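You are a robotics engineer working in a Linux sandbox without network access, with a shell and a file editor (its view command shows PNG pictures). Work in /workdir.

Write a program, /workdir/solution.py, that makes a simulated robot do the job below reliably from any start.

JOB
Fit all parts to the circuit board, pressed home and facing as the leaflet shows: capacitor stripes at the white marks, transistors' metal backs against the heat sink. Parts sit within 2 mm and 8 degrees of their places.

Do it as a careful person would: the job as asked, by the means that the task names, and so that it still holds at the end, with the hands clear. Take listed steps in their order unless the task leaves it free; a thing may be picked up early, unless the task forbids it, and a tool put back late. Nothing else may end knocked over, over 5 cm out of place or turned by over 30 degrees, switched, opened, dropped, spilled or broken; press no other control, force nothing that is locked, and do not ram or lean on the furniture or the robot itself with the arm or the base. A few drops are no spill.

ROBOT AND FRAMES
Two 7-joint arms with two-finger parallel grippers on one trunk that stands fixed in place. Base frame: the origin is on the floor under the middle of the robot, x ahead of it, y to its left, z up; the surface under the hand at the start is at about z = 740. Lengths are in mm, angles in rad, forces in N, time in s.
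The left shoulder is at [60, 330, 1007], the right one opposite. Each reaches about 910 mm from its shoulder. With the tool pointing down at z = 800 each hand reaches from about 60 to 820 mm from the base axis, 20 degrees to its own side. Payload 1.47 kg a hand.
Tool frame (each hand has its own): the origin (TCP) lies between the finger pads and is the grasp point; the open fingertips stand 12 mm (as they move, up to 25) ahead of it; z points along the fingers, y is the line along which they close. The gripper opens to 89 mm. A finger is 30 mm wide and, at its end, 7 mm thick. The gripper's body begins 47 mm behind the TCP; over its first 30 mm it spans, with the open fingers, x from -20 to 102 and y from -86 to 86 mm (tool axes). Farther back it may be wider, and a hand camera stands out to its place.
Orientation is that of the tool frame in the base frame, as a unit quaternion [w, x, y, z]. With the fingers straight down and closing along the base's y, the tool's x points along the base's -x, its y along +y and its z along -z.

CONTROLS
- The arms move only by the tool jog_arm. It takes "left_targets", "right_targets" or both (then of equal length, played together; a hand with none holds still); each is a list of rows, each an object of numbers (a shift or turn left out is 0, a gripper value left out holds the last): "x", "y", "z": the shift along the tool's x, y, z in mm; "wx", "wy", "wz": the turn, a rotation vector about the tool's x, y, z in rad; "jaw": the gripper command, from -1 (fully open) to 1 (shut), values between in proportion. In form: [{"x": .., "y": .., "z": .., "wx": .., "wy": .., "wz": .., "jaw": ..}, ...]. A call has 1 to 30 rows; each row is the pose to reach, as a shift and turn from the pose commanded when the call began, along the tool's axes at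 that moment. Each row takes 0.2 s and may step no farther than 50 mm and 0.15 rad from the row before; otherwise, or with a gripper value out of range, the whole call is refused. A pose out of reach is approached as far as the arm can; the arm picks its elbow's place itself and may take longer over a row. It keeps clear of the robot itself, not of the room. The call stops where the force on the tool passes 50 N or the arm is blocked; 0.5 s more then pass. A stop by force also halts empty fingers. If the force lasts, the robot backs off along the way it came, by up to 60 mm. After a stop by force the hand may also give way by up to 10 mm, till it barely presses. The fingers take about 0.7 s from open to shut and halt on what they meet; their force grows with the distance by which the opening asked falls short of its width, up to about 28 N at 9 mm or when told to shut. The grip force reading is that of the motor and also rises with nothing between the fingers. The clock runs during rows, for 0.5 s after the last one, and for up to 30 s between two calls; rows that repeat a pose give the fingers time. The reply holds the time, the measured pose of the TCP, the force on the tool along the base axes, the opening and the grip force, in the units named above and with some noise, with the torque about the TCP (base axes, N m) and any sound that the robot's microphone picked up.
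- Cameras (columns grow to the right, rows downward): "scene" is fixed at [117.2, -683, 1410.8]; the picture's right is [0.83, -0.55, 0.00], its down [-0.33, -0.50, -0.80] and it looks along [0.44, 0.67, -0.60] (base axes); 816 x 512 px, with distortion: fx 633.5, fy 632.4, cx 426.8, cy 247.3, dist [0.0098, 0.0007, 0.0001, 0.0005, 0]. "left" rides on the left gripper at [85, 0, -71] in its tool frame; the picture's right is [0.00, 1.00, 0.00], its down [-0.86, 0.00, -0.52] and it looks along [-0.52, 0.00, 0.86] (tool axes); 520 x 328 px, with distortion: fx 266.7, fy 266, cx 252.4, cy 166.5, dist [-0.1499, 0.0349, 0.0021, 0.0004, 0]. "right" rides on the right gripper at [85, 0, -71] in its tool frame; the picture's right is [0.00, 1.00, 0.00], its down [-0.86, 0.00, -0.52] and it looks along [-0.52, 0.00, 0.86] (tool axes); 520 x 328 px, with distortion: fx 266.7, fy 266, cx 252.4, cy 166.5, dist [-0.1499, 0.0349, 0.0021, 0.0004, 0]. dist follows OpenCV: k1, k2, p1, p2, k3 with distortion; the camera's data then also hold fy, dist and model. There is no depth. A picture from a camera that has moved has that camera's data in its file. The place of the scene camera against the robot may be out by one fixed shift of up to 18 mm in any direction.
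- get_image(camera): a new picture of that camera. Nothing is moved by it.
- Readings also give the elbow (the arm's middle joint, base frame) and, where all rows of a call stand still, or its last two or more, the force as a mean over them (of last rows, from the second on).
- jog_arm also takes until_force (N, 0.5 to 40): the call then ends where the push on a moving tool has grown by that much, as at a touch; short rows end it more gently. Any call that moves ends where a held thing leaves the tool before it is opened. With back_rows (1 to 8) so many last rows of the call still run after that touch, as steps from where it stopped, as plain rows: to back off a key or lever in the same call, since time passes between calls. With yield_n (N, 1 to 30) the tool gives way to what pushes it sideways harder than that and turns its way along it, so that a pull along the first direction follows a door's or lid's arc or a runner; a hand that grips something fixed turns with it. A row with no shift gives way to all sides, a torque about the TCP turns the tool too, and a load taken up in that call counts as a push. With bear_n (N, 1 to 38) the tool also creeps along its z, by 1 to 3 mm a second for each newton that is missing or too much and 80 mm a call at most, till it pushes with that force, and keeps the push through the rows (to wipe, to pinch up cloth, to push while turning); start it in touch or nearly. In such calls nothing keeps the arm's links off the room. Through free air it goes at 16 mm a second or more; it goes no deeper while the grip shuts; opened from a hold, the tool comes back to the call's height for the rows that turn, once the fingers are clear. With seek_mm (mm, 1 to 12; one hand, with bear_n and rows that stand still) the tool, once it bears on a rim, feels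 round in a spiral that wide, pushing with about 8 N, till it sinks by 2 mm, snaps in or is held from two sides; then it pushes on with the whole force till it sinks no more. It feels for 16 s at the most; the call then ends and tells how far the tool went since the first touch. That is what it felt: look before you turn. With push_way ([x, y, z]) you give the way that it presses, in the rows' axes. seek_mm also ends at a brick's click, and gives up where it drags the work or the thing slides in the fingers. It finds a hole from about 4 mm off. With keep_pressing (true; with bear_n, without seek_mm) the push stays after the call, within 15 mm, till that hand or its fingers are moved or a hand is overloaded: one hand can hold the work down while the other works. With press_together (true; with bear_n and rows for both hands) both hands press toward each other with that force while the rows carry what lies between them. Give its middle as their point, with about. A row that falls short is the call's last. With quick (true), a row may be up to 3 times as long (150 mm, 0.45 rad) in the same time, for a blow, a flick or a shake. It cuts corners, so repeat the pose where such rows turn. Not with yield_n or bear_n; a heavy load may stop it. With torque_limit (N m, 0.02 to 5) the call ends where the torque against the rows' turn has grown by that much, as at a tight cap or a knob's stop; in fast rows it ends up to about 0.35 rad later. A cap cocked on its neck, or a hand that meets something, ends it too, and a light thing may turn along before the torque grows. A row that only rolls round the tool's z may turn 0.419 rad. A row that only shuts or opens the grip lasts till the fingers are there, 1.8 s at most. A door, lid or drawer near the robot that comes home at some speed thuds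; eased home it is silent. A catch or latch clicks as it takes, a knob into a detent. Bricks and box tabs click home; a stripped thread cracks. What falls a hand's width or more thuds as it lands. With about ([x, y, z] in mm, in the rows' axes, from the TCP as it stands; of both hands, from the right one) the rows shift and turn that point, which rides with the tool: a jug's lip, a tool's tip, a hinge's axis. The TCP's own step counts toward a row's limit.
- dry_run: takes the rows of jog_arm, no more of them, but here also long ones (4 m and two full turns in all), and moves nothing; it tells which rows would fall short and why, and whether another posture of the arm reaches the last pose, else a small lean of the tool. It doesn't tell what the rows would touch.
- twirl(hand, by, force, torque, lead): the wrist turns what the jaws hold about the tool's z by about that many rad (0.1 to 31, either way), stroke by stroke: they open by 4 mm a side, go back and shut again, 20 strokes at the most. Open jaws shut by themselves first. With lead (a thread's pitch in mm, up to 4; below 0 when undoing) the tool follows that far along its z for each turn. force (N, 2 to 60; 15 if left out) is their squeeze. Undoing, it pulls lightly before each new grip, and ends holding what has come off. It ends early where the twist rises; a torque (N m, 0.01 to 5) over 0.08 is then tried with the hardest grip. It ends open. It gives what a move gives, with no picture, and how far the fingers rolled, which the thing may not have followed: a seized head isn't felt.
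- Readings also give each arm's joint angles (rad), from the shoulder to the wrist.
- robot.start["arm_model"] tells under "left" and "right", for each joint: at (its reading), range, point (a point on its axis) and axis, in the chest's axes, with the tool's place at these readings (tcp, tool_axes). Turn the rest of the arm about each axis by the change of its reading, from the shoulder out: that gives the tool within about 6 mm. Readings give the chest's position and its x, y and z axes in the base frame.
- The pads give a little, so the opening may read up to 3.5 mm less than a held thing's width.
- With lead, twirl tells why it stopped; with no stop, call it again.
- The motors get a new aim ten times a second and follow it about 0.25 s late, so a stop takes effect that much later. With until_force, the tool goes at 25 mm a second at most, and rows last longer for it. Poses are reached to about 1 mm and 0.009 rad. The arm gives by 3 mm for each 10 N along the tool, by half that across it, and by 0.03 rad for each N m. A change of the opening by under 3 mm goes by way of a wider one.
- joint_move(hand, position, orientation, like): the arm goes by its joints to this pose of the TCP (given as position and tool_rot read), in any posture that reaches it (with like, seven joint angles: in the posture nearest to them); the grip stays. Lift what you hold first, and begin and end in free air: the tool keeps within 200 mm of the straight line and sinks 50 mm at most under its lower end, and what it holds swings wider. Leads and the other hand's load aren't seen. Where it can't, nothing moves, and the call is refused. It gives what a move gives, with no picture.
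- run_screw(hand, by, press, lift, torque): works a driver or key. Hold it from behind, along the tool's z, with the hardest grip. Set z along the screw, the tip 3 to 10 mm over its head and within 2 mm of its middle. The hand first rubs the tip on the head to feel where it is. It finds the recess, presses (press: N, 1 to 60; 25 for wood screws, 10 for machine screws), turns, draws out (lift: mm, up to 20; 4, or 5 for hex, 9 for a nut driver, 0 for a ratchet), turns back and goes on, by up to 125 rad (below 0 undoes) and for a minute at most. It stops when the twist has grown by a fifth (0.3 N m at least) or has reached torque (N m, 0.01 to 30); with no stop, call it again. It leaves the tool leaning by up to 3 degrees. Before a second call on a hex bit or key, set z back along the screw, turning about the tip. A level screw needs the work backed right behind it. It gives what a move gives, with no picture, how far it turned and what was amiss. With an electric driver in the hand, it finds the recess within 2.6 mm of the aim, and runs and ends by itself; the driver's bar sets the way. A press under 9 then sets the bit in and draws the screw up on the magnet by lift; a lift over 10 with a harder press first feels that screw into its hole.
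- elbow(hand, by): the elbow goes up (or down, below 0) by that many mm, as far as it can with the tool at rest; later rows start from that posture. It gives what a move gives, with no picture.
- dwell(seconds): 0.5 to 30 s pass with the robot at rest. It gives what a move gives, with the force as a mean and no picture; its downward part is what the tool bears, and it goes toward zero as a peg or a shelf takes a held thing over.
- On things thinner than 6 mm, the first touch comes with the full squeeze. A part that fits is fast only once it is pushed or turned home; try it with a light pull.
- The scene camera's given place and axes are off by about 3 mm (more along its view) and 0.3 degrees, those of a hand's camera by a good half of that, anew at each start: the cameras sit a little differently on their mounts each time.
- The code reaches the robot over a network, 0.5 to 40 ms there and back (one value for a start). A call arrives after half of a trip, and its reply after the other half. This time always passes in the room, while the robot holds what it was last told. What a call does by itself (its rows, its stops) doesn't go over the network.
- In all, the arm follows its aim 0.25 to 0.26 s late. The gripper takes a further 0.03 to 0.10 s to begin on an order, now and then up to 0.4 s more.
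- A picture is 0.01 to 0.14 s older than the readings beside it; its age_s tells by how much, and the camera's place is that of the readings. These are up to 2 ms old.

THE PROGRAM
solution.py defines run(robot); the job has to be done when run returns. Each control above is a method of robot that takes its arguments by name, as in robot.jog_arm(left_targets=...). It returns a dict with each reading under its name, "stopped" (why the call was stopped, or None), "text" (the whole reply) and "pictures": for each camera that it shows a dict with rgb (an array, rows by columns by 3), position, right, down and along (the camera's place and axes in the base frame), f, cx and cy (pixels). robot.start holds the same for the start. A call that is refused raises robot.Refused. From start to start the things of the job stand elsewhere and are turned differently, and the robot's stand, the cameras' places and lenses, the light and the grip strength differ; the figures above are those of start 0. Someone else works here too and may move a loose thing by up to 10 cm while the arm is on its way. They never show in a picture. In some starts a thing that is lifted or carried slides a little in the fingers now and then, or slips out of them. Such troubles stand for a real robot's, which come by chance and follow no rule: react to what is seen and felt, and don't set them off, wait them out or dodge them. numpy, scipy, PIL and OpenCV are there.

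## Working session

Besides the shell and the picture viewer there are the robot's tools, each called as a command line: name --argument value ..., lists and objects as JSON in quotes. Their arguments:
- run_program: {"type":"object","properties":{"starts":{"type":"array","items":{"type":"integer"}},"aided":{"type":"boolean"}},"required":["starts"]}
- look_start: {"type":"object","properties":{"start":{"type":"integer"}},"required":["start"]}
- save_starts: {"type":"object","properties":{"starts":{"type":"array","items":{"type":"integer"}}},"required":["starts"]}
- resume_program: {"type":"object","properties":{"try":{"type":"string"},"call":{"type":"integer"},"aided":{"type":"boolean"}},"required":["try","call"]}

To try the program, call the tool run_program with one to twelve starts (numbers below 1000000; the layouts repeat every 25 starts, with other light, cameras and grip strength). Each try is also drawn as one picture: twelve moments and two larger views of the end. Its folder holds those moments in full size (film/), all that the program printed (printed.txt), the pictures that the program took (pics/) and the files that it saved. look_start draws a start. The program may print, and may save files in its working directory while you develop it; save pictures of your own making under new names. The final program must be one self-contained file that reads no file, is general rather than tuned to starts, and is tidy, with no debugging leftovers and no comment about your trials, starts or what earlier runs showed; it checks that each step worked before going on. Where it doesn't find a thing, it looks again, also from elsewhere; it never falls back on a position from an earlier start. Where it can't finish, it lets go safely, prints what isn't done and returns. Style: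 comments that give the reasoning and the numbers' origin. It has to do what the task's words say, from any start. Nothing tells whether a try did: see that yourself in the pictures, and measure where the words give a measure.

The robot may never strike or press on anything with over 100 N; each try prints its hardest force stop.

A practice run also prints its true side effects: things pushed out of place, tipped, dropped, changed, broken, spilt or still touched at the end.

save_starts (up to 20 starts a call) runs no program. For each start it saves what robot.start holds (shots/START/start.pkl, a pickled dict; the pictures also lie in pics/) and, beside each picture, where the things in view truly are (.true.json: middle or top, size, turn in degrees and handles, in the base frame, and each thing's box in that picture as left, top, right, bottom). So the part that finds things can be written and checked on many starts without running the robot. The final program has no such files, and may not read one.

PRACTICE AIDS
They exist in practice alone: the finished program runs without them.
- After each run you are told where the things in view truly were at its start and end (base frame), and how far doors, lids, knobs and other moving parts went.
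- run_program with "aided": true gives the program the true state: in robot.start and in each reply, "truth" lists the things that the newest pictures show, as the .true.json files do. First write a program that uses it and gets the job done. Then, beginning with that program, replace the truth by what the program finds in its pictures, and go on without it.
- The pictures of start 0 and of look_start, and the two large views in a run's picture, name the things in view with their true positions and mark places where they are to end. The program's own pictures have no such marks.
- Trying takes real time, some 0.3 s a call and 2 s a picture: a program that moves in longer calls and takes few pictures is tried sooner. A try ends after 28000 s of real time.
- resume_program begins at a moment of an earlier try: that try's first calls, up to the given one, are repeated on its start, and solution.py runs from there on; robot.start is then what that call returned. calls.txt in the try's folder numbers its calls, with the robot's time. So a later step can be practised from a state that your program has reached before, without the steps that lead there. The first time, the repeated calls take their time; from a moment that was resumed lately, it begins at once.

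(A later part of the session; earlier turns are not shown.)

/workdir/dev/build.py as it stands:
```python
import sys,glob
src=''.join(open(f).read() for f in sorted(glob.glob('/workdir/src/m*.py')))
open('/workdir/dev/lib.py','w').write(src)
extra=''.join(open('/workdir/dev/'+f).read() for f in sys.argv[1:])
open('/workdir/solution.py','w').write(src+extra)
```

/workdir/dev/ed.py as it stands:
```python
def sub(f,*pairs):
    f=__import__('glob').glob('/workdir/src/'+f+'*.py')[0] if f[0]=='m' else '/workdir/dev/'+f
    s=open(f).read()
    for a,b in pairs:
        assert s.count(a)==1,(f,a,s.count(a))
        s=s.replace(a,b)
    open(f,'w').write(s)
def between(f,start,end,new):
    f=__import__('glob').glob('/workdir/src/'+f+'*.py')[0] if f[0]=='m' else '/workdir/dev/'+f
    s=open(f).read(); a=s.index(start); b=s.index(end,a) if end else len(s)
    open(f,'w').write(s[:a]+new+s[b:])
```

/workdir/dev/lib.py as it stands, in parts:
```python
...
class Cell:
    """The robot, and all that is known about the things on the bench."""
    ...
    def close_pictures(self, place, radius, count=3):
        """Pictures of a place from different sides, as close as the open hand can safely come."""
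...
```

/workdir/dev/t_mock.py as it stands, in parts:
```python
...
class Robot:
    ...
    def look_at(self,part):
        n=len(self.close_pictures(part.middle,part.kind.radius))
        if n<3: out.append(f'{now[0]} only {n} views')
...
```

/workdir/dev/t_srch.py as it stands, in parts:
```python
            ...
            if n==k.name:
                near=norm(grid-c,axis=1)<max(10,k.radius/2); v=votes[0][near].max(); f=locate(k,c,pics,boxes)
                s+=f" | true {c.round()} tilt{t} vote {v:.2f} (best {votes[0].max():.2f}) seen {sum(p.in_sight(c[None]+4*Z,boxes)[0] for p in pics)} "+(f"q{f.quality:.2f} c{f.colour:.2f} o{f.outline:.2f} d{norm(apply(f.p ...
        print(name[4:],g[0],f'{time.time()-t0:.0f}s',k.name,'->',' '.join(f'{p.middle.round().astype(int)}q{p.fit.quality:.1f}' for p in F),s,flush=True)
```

```bash
cd /workdir/dev; cat t_mock.py; cat t_plan.py; cat x_dev.py
```

```text
# whole job against a kinematic mock: counts the setbacks of the planning and motion logic
from ds import *
import lib, multiprocessing as mp, traceback, collections
gt=pickle.load(open('gt.pkl','rb'))
class Robot:
    class Refused(Exception): pass
    def __init__(s): s.start=pickle.load(open(glob.glob('/workdir/shots/*/start.pkl')[0],'rb')); s.r={k:v for k,v in s.start.items() if k not in('pictures',)}; s.r['text']=''; s.r['stopped']=None; s.t=0; s.n=0; s.close={}
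    def put(s,side,T,q):
        *xyz,w=Rotation.from_matrix(T[:3,:3]).as_quat(); s.r=dict(s.r,text=''); s.r[side+'_position']=T[:3,3]; s.r[side+'_tool_rot']=[w,*xyz]; s.r[side+'_joint angles']=list(q); s.n+=1
    def joint_move(s,hand,position,orientation,like):
        w,*xyz=orientation; s.t+=1.1+abs(np.array(like)-s.r[hand+'_joint angles']).max(); s.put(hand,pose(Rotation.from_quat([*xyz,w]).as_matrix(),position),like); return s.r
    def jog_arm(s,left_targets=None,right_targets=None,**k):
        a=s.cell.left if left_targets else s.cell.right; rows=left_targets or right_targets; row=rows[-1]; s.t+=0.6+0.2*len(rows)
        T=a.tool@pose(turn([row.get(c,0) for c in('wx','wy','wz')]),[row.get(c,0) for c in 'xyz']); snap=False
        if k.get('until_force')==3 and a.held and s.goal is not None: T=s.goal@inv(a.grip); snap=True
        q=a.solve(T[None])[0][0]; q[6]=a.joints[6]+(q[6]-a.joints[6]+np.pi)%(2*np.pi)-np.pi
        s.put(a.side,a.base@T,q); s.r['text']='snap'*snap
        if 'jaw' in row: s.r[a.side+'_gripper_width']=max((1-row['jaw'])*OPEN/2,s.close.get(a,0) if row['jaw']==1 else 0)
        return s.r
def one(arg):
    f,mode=arg; d=load(f); st=f.split('start')[1].split('/')[0]; r=Robot(); r.goal=None; cell=r.cell=Cell(r); out=[]; t0=time.time(); lib.RANDOM=np.random.default_rng(int(st)+SEED)
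    for a in cell.arms: a.set_frames(d['arms'][a.side].base,np.eye(4))
    cell.bench=np.r_[BENCH,ROOM]; cell.leaflet=placed(d['leaflet'],LEAFLET); cell.unexplored=LOOSE_LAYER; K={k.name:k for k in cell.kinds}
    cell.parts=[Part(K[NAMES[t['name']]],gt[f,n]) for n,(t,ps) in enumerate(d['close']) if ps and 'transistor' not in t['name']]
    cell.parts+=[Part(K['transistor'],pose(turn(np.pi*(y==229)*Z),(-5,y,-7.6))) for y in (181,229,277,325)]
    if mode=='flat':
        for p in cell.parts:
            if p.kind.name in('transistor','logic card'):
                R=turn(lib.RANDOM.uniform(0,7)*Z)@turn(lib.RANDOM.choice([-1,1])*np.pi/2*Y); P=pose(R,p.middle-R@p.kind.middle); P[2,3]+=FOAM_TOP-apply(P,p.kind.corners)[:,2].min()+lib.RANDOM.normal(0,.4); p.pose=P
    for a in cell.arms: a.draw_elbow_in()
    now=['']
    def look_at(self,part):
        n=len(self.close_pictures(part.middle,part.kind.radius))
        if n<3: out.append(f'{now[0]} only {n} views')
    Cell.look_at=look_at; Cell.search=lambda *a:None; Arm.photograph=lambda s:None; lib.View=lambda *a,**k:None; lib.still_there=lambda *a:True; lib.locate=lambda *a,**k:None
    class F: quality=2; lead=500
    def fih(kind,grip,*a): x=F(); x.pose=jiggle(kind,grip[None],0.5,0.015)[0]; return x
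    lib.fit_in_hand=fih
    def cf(cell,part,*a): cell.close_pictures(part.middle,part.kind.radius); part.pose=part.home
    if not hasattr(lib,'_co'): lib._co,lib._ph,lib._fp=lib.close_on,lib.press_home,lib.fit_part
    def co(arm,T,w): r.close[arm]=w-GIVE; lib._co(arm,T,w)
    def ph(arm,goal):
        r.goal=goal
        try: return lib._ph(arm,goal)
        finally: r.goal=None
    def fp(*a):
        try: return lib._fp(*a)
        except Setback as e: out.append(f"{now[0]} {'>'.join(x.name for x in traceback.extract_tb(e.__traceback__)[2:] if x.name not in('co','ph'))}: {e}"); raise
    lib.close_on,lib.press_home,lib.fit_part,lib.check_fitted=co,ph,fp,cf
    try:
        for kind in cell.kinds:
            for home in kind.homes:
                now[0]=kind.name[:5]
                if mode=='flat' and kind.name not in('transistor','logic card') or not any(p.kind is kind and not p.fitted for p in cell.parts):
                    cell.parts=[p for p in cell.parts if p.kind is not kind or p.fitted]; p=Part(kind,home); p.home=home; cell.parts.append(p); continue
                why=fill(cell,kind,home)
                if why: out.append('FAILED '+kind.name+' '+why)
    except Exception: out.append(traceback.format_exc()[-700:])
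    return f'{st}: sim {r.t:.0f} calls {r.n} cpu {time.time()-t0:.0f} | '+' | '.join(out)
SEED=int(sys.argv[2]) if len(sys.argv)>2 else 0
if __name__=='__main__':
    with mp.Pool(2) as P:
        for o in P.imap(one,[(f,sys.argv[1]) for f in FILES if len(sys.argv)<4 or f.split('start')[1].split('/')[0] in sys.argv[3:]],1): print(o[:900],flush=True)
from ds import *
import multiprocessing as mp
gt=pickle.load(open('gt.pkl','rb'))
class R: pass
def mkcell(d,st):
    r=R(); r.start=pickle.load(open(glob.glob('/workdir/shots/*/start.pkl')[0],'rb')); cell=Cell(r)
    for a in cell.arms: a.set_frames(d['arms'][a.side].base,np.eye(4))
    cell.bench=np.r_[BENCH,ROOM]; cell.leaflet=placed(d['leaflet'],LEAFLET); return cell
def desc(g):
    a=g.pose[:3,2]; return f"w{g.width:.0f} a{(a*10).round().astype(int)}".replace('  ',' ')
def one(f):
    d=load(f); st=f.split('start')[1].split('/')[0]; cell=mkcell(d,st); out=f'{st}: '; t0=time.time()
    cell.parts=[Part(KINDS[NAMES[t['name']]],gt[f,n]) for n,(t,ps) in enumerate(d['close']) if ps]
    for kind in KINDS.values():
        for home in kind.homes:
            ps=[p for p in cell.parts if p.kind is kind and p.home is None]
            if ps:
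                part=ps[0]; plan=Plan(cell,kind,home)
                out+=f'{kind.name[:4]} '
                try: arm,g=plan.best_pick(part)
                except Setback: out+='NOPICK'
                else:
                    held=grasp_list([g]); out+=f'{held.cost[0]:.0f}{arm.side[0]}'+('' if any(abs(g.width-h[1])<.01 and abs(h[0]@g.pose[:3,1])>.9999 for h in kind.holds) else '*'); cell.parts.remove(part)
                    for step in range(4):
                        if np.isfinite(plan.fitting_costs(arm,with_costs(held,0)).min()): break
                        h=plan.handover(arm,held)
                        if h is None: out+='>NONE'; break
                        arm=arm.other; held=np.array([h[0]],GRASP).view(np.recarray); out+='>'+arm.side[0]
                    cell.parts.append(part)
                out+=', '
            else: part=Part(kind,home); cell.parts.append(part)
            part.pose=part.home=home
    return out+' %.0fs'%(time.time()-t0)
if __name__=='__main__':
    for k in KINDS.values(): t0=time.time(); print(k.name,len(square_grasps(k)),round(time.time()-t0,1),end='; ')
    print()
    if len(sys.argv)>1:
        import cProfile,pstats; cProfile.run('print(one(FILES[0]))','/tmp/prof'); pstats.Stats('/tmp/prof').sort_stats('cumtime').print_stats(16); sys.exit()
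    with mp.Pool(2) as P:
        for o in P.imap(one,FILES,1): print(o)


# ===== development logging =====
import pickle,time,traceback,os,sys
np.set_printoptions(suppress=True,precision=2,linewidth=200)
NAMES={'power transistor':'transistor','heat sink':'heat sink','capacitor':'capacitor','relay':'relay','choke coil':'choke','screw terminal':'terminal','yellow blade fuse':'yellow fuse','orange blade fuse':'orange fuse','logic card':'logic card'}
class D: log=None; truth=[]; n=0; cell=None; fits=[]; pics=[]; depth=0; t0=time.time(); setbacks=[]; stage=[]; counts={}
def L(*a): print(f"{D.cell.readings['time_s']:6.0f}",' '*len(D.stage),*a,file=D.log,flush=True)
def terr(kind,T):
    c=(kind.corners.max(0)+kind.corners.min(0))/2; b=D.cell.right.base[:3,3]
    b0=np.r_[np.round((b[:2]-[45,11])/50)*50+[45,11],770.]
    ts=[t for t in D.truth if NAMES.get(t['name'])==kind.name]
    if not ts: return ''
    t=min(ts,key=lambda t:norm(apply(T,c)+b0-t['centre'])); best=None
    for W in kind.ways:
        R=(T@W)[:3,:3]@turn(-np.pi/2*Z)
        e=(np.degrees(np.arctan2(R[1,0],R[0,0]))-t['yaw']+180)%360-180,np.degrees(np.arccos(np.clip(R[2,2],-1,1)))-t['tilt']
        if best is None or abs(e[0])<abs(best[0]): best=e
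    return f"ERR{(apply(T,c)+b0-t['centre']).round(1)} yaw{best[0]:.0f} tilt{best[1]:.0f}({t['tilt']})"
def fs(f): return f"q{f.quality:.2f} c{f.colour:.2f}{f.colours.round(1)} o{f.outline:.2f} lead{min(9999,getattr(f,'lead',0)):.0f}"
def dp(kind,A,B): return f"d{(apply(A,kind.middle)-apply(B,kind.middle)).round(1)} {np.degrees(angle(inv(A)@B)):.1f}deg"
def wrap(owner,name,before=None,after=None):
    g=globals(); f=getattr(owner,name) if owner else g[name]
    def w(*a,**k):
        if before: L(name,before(*a,**k))
        D.stage.append(name); D.counts[name]=D.counts.get(name,0)+1
        try: r=f(*a,**k)
        except Setback as e:
            if not hasattr(e,'seen'): e.seen=1; L('SETBACK',e); D.setbacks.append(f"{D.now}@{D.cell.readings['time_s']:.0f} {name}: {e}")
            raise
        finally: D.stage.pop()
        if after:
            s=after(r,*a,**k)
            if s: L('=',name,s)
        return r
    setattr(owner,name,w) if owner else g.__setitem__(name,w)
D.now='survey'
def save_state(cell,tag):
    st=cell.robot.start
    with open('states.pkl','ab') as f: pickle.dump(dict(tag=tag,n=D.n,arms={a.side:(a.base,a.mount,a.balance,a.parked) for a in cell.arms},leaflet=cell.leaflet,unexplored=cell.unexplored,
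        parts=[(p.kind.name,p.pose,p.home) for p in cell.parts],start={'arm_model':st['arm_model'],'chest axes':st['chest axes'],'chest position':st['chest position'],'pictures':{'scene':{'position':st['pictures']['scene']['position']}}},readings={k:v for k,v in cell.readings.items() if k not in('pictures','truth','arm_model')}),f)
def _fill(cell,kind,home):
    r=_fill2(cell,kind,home); save_state(cell,D.now); return r+f" call {D.n}"
def _fill2(cell,kind,home): D.now=f"{kind.name}{[id(h) for h in kind.homes].index(id(home))+1}"; return f"######## {D.now} cpu {time.process_time():.0f} real {time.time()-D.t0:.0f}"
def gdesc(g): return f"w{g.width:.1f} cost{g.cost:.1f} z{g.pose[:3,2].round(1)} y{g.pose[:3,1].round(1)} tip{apply(g.pose,tip(g.width)*Z).round(1)}"
wrap(None,'fill',_fill)
wrap(Cell,'survey'); wrap(Cell,'look_at',lambda c,p,l:f"{p.kind.name} {p.middle.round()} z{p.pose[:3,2]}")
wrap(Cell,'next_part'); wrap(Cell,'search',lambda c,k,p,l:f'{k.name} {len(p)} pictures {l}'); wrap(Cell,'take_stock',None,lambda r,c,p:' '.join(['MISSING']+[k.name for k in c.kinds if len(k.homes)>sum(x.kind is k for x in c.parts)])); wrap(Plan,'best_pick'); wrap(Cell,'overview',lambda c,a,*s:a.side)
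wrap(None,'find_leaflet',None,lambda r,p:f"{r[0][:3,3].round()} {r[1]:.2f}")
wrap(None,'locate',None,lambda r,k,*a,**kw:None if 'find_parts' in D.stage else 'none' if r is None else f"{k.name} {fs(r)} {dp(k,r.pose,kw['seeds'][0])} {terr(k,r.pose)}")
_FP=find_parts
def find_parts(*a,**k):
    g=_FP(*a,**k)
    while True:
        D.stage.append('find_parts')
        try: x=next(g,None)
        finally: D.stage.pop()
        if x is None: return
        L('found',f"{x.kind.name} {x.middle.round()} q{x.fit.quality:.1f} {terr(x.kind,x.pose)}"); yield x
_R=refine
def refine(kind,T,views,*a,**k):
    r=_R(kind,T,views,*a,**k)
    if D.stage[-1:]==['check_fitted']: L('there',fs(Fit(kind,*r)),dp(kind,r[0],T))
    return r
wrap(None,'pick_up',lambda a,p,g:f"{a.side} {gdesc(g)} lean{np.degrees(lean(p.pose@g.pose)):.0f}")
wrap(None,'still_there',None,lambda r,*a:f"{r} {fs(D.lastfit)}")
wrap(None,'close_on',None,lambda r,a,T,w:f"width {a.width} of {w} off {(inv(T)@a.tool)[:3,3].round(1)}")
wrap(None,'inspect',lambda a:a.side,lambda r,a:terr(a.held.kind,a.tool@a.grip))
wrap(None,'fit_in_hand',None,lambda r,k,g,l,w,v:f"{fs(r)} {dp(k,r.pose,g)} w{w:.1f} y{r.pose[1,:3]}")
wrap(None,'hand_over',lambda a,g,P:f"from {a.side} {gdesc(g)} at {P[:3,3].round()}")
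wrap(None,'press_home',lambda a,g:f"{a.side} lean{np.degrees(lean(g@inv(a.grip))):.0f}",lambda r,a,g:f"{r} {(inv(g)@a.tool@a.grip)[:3,3].round(1)} {np.degrees(angle(inv(g)@a.tool@a.grip)):.1f}deg")
for n in ('let_go','lay_down','recover','check_fitted'): wrap(None,n,lambda *a,**k:'')
_F=Fit.__init__
def _fi(s,*a): _F(s,*a); D.lastfit=s
Fit.__init__=_fi
_V=View.__init__
def _vi(s,picture,*a,**k): _V(s,picture,*a,**k); s.made=(picture.n,a,k)
View.__init__=_vi
_B=best_fit
def best_fit(kind,T,views,*a,**k):
    r=_B(kind,T,views,*a,**k)
    if 'find_parts' not in D.stage:
        with open('fits.pkl','ab') as f: pickle.dump(dict(kind=kind.name,now=D.now,stage=list(D.stage),t=D.cell.readings['time_s'],seed=T[0],views=[v.made for v in views],pose=r.pose,text=fs(r),widths=[a.width for a in D.cell.arms],truth=D.truth),f)
    return r
def _photo(self):
    r=D.cell.robot.get_image(camera=self.side); D.n+=1; p=Picture(r['pictures'][self.side],self); p.n=D.n
    old=[t for t in D.truth if not any(u['name']==t['name'] and (norm(np.subtract(u['centre'],t['centre']))<12) for u in r.get('truth',[]))]
    D.truth=(old if D.now=='survey' else [])+list(r.get('truth',[]))
    with open('pics.pkl','ab') as f: pickle.dump(dict(n=D.n,side=self.side,shot={k:v for k,v in p.shot.items() if k!='rgb'},hands=p.hands,tool=self.tool,base=self.base,mount=self.mount,balance=self.balance,stage=list(D.stage),now=D.now,truth=r.get('truth',[])),f)
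    return p
Arm.photograph=_photo
_C=Cell.command
LIMIT=4500
def _cmd(self,name,**k):
    if self.readings['time_s']>LIMIT: raise RuntimeError('too long')
    try: r=_C(self,name,**k)
    except Setback:
        D.n+=1; r=self.readings; L(f"#{D.n}",name,'DROP',[g.round() for g in self.gone.values()],[a.width for a in self.arms],str(r['stopped'])[:60]); raise
    except self.robot.Refused as e: L('REFUSED',name,str(e)[:170],*([getattr(self,k['hand']).joints,np.array(k['like']),bool(getattr(self,k['hand']).held)] if 'like' in k else [])); raise
    D.n+=1; s='left' if 'left_targets' in k or k.get('hand')=='left' else 'right'
    if name=='joint_move' and abs(np.array(r[s+'_joint angles'])-k['like']).max()>0.4: L('POSTURE',s,np.array(r[s+'_joint angles']),np.array(k['like'])); D.setbacks.append('POSTURE')
    heard=[l for l in r['text'].split('\n') if 'heard' in l]
    if r['stopped'] or heard or D.stage[-1:]==['press_home'] or 'bear_n' in k:
        a=getattr(self,s); L(f"#{D.n}",name,s,'F',r[s+'_force'],'w',a.width,(a.tool@a.grip)[:3,3].round(1) if a.held else a.tool[:3,3].round(1),*heard,str(r['stopped'] or '').replace('the force on the tool changed by as much as was asked; the commanded pose now lies on the row\'s line, as far along as the tool got','FORCE')[:260])
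    return r
Cell.command=_cmd
_I=Cell.__init__
def _ci(s,robot): _I(s,robot); D.cell=s
Cell.__init__=_ci
_run=run
STATE=None
def resumed(robot):
    import base64
    S=pickle.loads(base64.b64decode(STATE)); robot.start={**S['readings'],**S['start']}; D.n=S['n']
    def survey(cell):
        K={k.name:k for k in cell.kinds}; cell.bench=np.r_[BENCH,ROOM]; cell.leaflet=S['leaflet']; cell.unexplored=S['unexplored']
        for a in cell.arms: b,m,a.balance,a.parked=S['arms'][a.side]; a.set_frames(b,m)
        for name,T,home in S['parts']:
            p=Part(K[name],T); cell.parts.append(p)
            if home is not None: p.home=[h for h in K[name].homes if np.allclose(h,home)][0]
    Cell.survey=survey
    global fill; f=fill; left=[STOP_AFTER]
    def fill(cell,kind,home):
        if any(p.home is home for p in cell.parts) or left[0]<=0: return None
        left[0]-=1; return f(cell,kind,home)
def run(robot):
    D.log=open('log.txt','w')
    if STATE: resumed(robot)
    try: _run(robot)
    except Exception: print(traceback.format_exc()[-900:]); print(traceback.format_exc(),file=D.log,flush=True)
    import resource
    print('sim',round(D.cell.readings['time_s']),'real',round(time.time()-D.t0),'cpu',round(time.process_time()),'MB',resource.getrusage(0).ru_maxrss//1024,'calls',D.n,'insp',D.counts.get('inspect'),'|',' | '.join(D.setbacks)[:900])
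```

```bash
cd /workdir && python3 - <<'E'
import sys; sys.path.insert(0,'dev')
from ed import *
sub('t_mock.py',("""    def look_at(self,part):
        n=len(self.close_pictures(part.middle,part.kind.radius))
        if n<3: out.append(f'{now[0]} only {n} views')
""","""    def look_at(self,part,least):
        n=len(self.close_pictures(part.middle,part.kind.radius))
        if n<3: out.append(f'{now[0]} only {n} views')
        return True
    Cell.take_stock=lambda *a:None
"""),
("def cf(cell,part,*a): cell.close_pictures(part.middle,part.kind.radius); part.pose=part.home","def cf(cell,part,home): cell.close_pictures(part.middle,part.kind.radius); part.pose=home"),
("s.r['text']=''; s.r['stopped']=None;","s.r['text']=''; s.r['stopped']=None; s.r['left_force']=s.r['right_force']=[0,0,0];"))
E
export OMP_NUM_THREADS=1 OPENBLAS_NUM_THREADS=1; cd dev; time timeout 570 python3 t_mock.py all 0 0 8 22 4; ls /workdir/shots; head -c 1500 /workdir/truth.txt
```

```text
0: sim 1298 calls 615 cpu 79 | 
22: sim 1498 calls 717 cpu 78 | heat  : it can't be brought home as it is held
4: sim 1183 calls 551 cpu 70 | 
8: sim 1252 calls 594 cpu 72 | 
0
1
10
11
12
13
14
15
16
17
18
19
2
20
21
22
23
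24
3
4
5
6
7
8
9
--- start 0 16
capacitor          [605, -289, 776] [25, 25, 38] 0 0 [757, 795] 
capacitor          [701, -229, 753] [25, 25, 38] 135 90 [737, 768] 
capacitor          [714, -327, 759] [25, 25, 38] 110 180 [740, 778] 
choke coil         [402, -311, 759] [26, 16, 35] 99 93 [750, 767] 
circuit board fixt [545, -39, 766] [250, 160, 29] -90 0 [751, 780] 
heat sink          [682, 232, 761] [150, 20, 46] 74 104 [740, 781] 
logic card         [474, 146, 772] [36, 7, 33] -90 0 [756, 789] 
orange blade fuse  [409, -41, 755] [29, 9, 30] -73 87 [749, 760] 
power transistor   [540, 142, 771] [16, 5, 33] -90 0 [755, 788] 
power transistor   [540, 190, 771] [16, 5, 33] 90 0 [755, 788] 
power transistor   [540, 238, 771] [16, 5, 33] -90 0 [755, 788] 
power transistor   [540, 286, 771] [16, 5, 33] -90 0 [755, 788] 
relay              [429, -176, 768] [28, 28, 34] -145 0 [751, 785] 
screw terminal     [363, 113, 758] [26, 14, 25] 5 90 [751, 765] 
screw terminal     [441, 12, 758] [26, 14, 25] -134 90 [751, 765] 
yellow blade fuse  [663, -302, 755] [29, 9, 30] 125 87 [749, 760] 
--- start 1 15
capacitor          [705, -339, 776] [25, 25, 38] 0 0 [757, 795] 
capacitor          [705, -279, 776] [25, 25, 38] -90 0 [757, 795] 
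capacitor          [748, -496, 752] [25, 25, 38] 179 90 [738, 767] 
choke coil         [522, -338, 766] [26, 16, 35] 108 61 [748, 783] 
heat sink          [813, 139, 750] [150, 20, 46] -90 90 [740, 760] 
logic card         [574, 96, 772] [36, 7, 33] -90 0 [756, 789] 
orange b
real	2m37.993s
user	5m0.489s
sys	0m2.052s
```

```bash
cd /workdir; tail -n 2 runs/016_start*/printed.txt | cut -c1-150; cat shots/1/pics/*scene*.true.json | head -c 900; ls shots/1 shots/1/pics; cd dev; sed -i 's/v=votes\[0\]\[near\].max()/v=votes[0][0][near].max()/; s/(best {votes\[0\].max():.2f})/(best {votes[0][0].max():.2f})/' t_srch.py; export OMP_NUM_THREADS=1 OPENBLAS_NUM_THREADS=1; (timeout 500 python3 t_srch.py 016_start22 > /tmp/s1.txt 2>&1 & timeout 500 python3 t_srch.py 016_start18 016_start8 > /tmp/s2.txt 2>&1; wait); cut -c1-230 /tmp/s1.txt /tmp/s2.txt
```

```text
==> runs/016_start1/printed.txt <==
Not fitted: the logic card; it was moved.
sim 2234 real 3836 cpu 359 MB 350 calls 1151 insp 25 | transistor2@286 look_at: it is not where it was seen | transistor2@308 look_at: it is not where

==> runs/016_start14/printed.txt <==

sim 2303 real 4128 cpu 344 MB 385 calls 1210 insp 31 | transistor2@275 look_at: it is not where it was seen | transistor4@525 inspect: it is not in th

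==> runs/016_start17/printed.txt <==
Not fitted: the logic card; it is not where it was seen.
sim 2040 real 3548 cpu 307 MB 403 calls 1069 insp 25 | orange fuse1@1415 close_on: the fingers did not close on it as they should | logic card1@1615 c

==> runs/016_start18/printed.txt <==
Not fitted: the choke; no free way for the arm.
sim 2273 real 4019 cpu 325 MB 398 calls 1272 insp 28 | transistor4@366 inspect: the arm was stopped on its way: stopped (left hand): the held thing le

==> runs/016_start22/printed.txt <==

sim 2302 real 3864 cpu 463 MB 455 calls 1285 insp 26 | heat sink1@476 hand_over: the arm was stopped on its way: stopped (right hand): the held thing 

==> runs/016_start8/printed.txt <==
sim 1704 real 3017 cpu 224 MB 408 calls 937 insp 24 | transistor1@152 inspect: it is not in the fingers | transistor4@427 best_pick: no hand can get a
{"time_s": 0.0, "things": [{"name": "power transistor", "centre": [640.0, 236.0, 771.0], "size": [16.0, 5.0, 33.0], "yaw": -90.0, "tilt": 0, "foot_top_z": [755.0, 788.0], "box": [356, 166, 361, 179]}, {"name": "power transistor", "centre": [640.0, 188.0, 771.0], "size": [16.0, 5.0, 33.0], "yaw": -90.0, "tilt": 0, "foot_top_z": [755.0, 788.0], "box": [365, 179, 371, 193]}, {"name": "power transistor", "centre": [640.0, 140.0, 771.0], "size": [16.0, 5.0, 33.0], "yaw": 90.0, "tilt": 0, "foot_top_z": [755.0, 788.0], "box": [375, 193, 381, 208]}, {"name": "power transistor", "centre": [640.0, 92.0, 771.0], "size": [16.0, 5.0, 33.0], "yaw": -90.0, "tilt": 0, "foot_top_z": [755.0, 788.0], "box": [385, 208, 392, 222]}, {"name": "heat sink", "centre": [813.0, 139.0, 750.0], "size": [150.0, 20.0, 46.0], "yaw": -90.0, "tilt": 90, "foot_top_z": [740.0, 760.0], "box": [433, 158, 486, 212]}, {"name": shots/1:
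pics
start.pkl

shots/1/pics:
000_left.json
000_left.png
000_left.true.json
000_right.json
000_right.png
000_right.true.json
000_scene.json
000_scene.png
000_scene.true.json
start22 268 47s heat sink -> [   3 -187    6]q1.6  | true [   7. -188.    6.] tilt89 vote 0.37 (best 0.50) seen 5 q1.63 c2.68 o0.57 d4
start22 305 65s heat sink -> [   2 -187    6]q1.7  | true [   7. -188.    6.] tilt89 vote 1.00 (best 1.02) seen 7 q1.72 c2.44 o0.60 d5
start22 341 43s heat sink -> [   3 -187    6]q1.8  | true [   7. -188.    6.] tilt89 vote 0.64 (best 0.90) seen 4 q1.79 c2.56 o0.63 d4
start22 513 17s capacitor -> [   0 -413  -18]q1.7  | true [  -1. -410.  -17.] tilt90 vote 1.99 (best 1.99) seen 4 q1.75 c2.13 o0.61 d3
start22 701 27s relay -> [-134 -300   -6]q1.6  | true [-133. -300.   -2.] tilt180 vote 1.08 (best 1.08) seen 5 q1.56 c0.75 o0.55 d5
start22 739 36s relay -> [-133 -300   -6]q1.6  | true [-133. -300.   -2.] tilt180 vote 1.23 (best 1.23) seen 5 q1.62 c0.78 o0.57 d4
start22 791 25s relay -> [-174 -328   -5]q1.8  | true [-177. -328.   -5.] tilt90 vote 0.90 (best 0.90) seen 4 q1.67 c0.70 o0.59 d4
start22 886 28s relay -> [-184  -83   -4]q1.9  | true [-179.  -83.   -5.] tilt90 vote 0.80 (best 0.80) seen 2 q1.85 c0.68 o0.65 d5
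start22 923 30s relay -> [-184  -83   -5]q1.6  | true [-179.  -83.   -5.] tilt90 vote 1.35 (best 1.35) seen 4 q1.64 c0.72 o0.57 d5
start22 1018 16s choke -> [-106 -386  -22]q1.5  | true [-104. -381.  -22.] tilt93 vote 1.73 (best 1.73) seen 3 q1.59 c1.70 o0.56 d5
start18 208 74s transistor -> [-17  94   2]q1.5 [-76 182   6]q0.8 [ 241 -175  -20]q0.6  | true [-18. 100.   2.] tilt90 vote 0.56 (best 1.08) seen 6 q1.49 c0.37 o0.57 d6
start18 246 74s transistor -> [-18  94   4]q1.5 [ 231 -193  -19]q1.4 [ 243 -184  -18]q0.8  | true [-18. 100.   2.] tilt90 vote 0.52 (best 0.86) seen 5 q1.46 c0.46 o0.54 d6
start18 284 60s transistor -> [-18  94   1]q1.6 [-70 184   5]q1.1  | true [-18. 100.   2.] tilt90 vote 0.22 (best 0.69) seen 2 q1.59 c0.34 o0.61 d6
start18 1153 27s orange fuse -> [-116   24  -15]q1.5  | true [-112.   22.  -15.] tilt87 vote 1.72 (best 1.72) seen 5 q1.52 c2.45 o0.53 d4
start8 250 69s transistor -> [ -5 325   7]q1.6 [42 22 14]q1.1 [  23 -567  -29]q0.6  | true [ -5. 325.   1.] tilt0 vote 0.91 (best 1.00) seen 5 q1.61 c0.48 o0.59 d6
```

```bash
cd /workdir; python3 dev/build.py x_dev.py; cp -r src /tmp/src_017; (for i in $(seq 1 100); do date; free -m | sed -n 2p; ps -eo rss,pcpu,args --sort=-rss | head -4 | cut -c1-100; sleep 60; done > /tmp/mon.txt 2>&1 &) ; echo ok
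```

```text
ok
```

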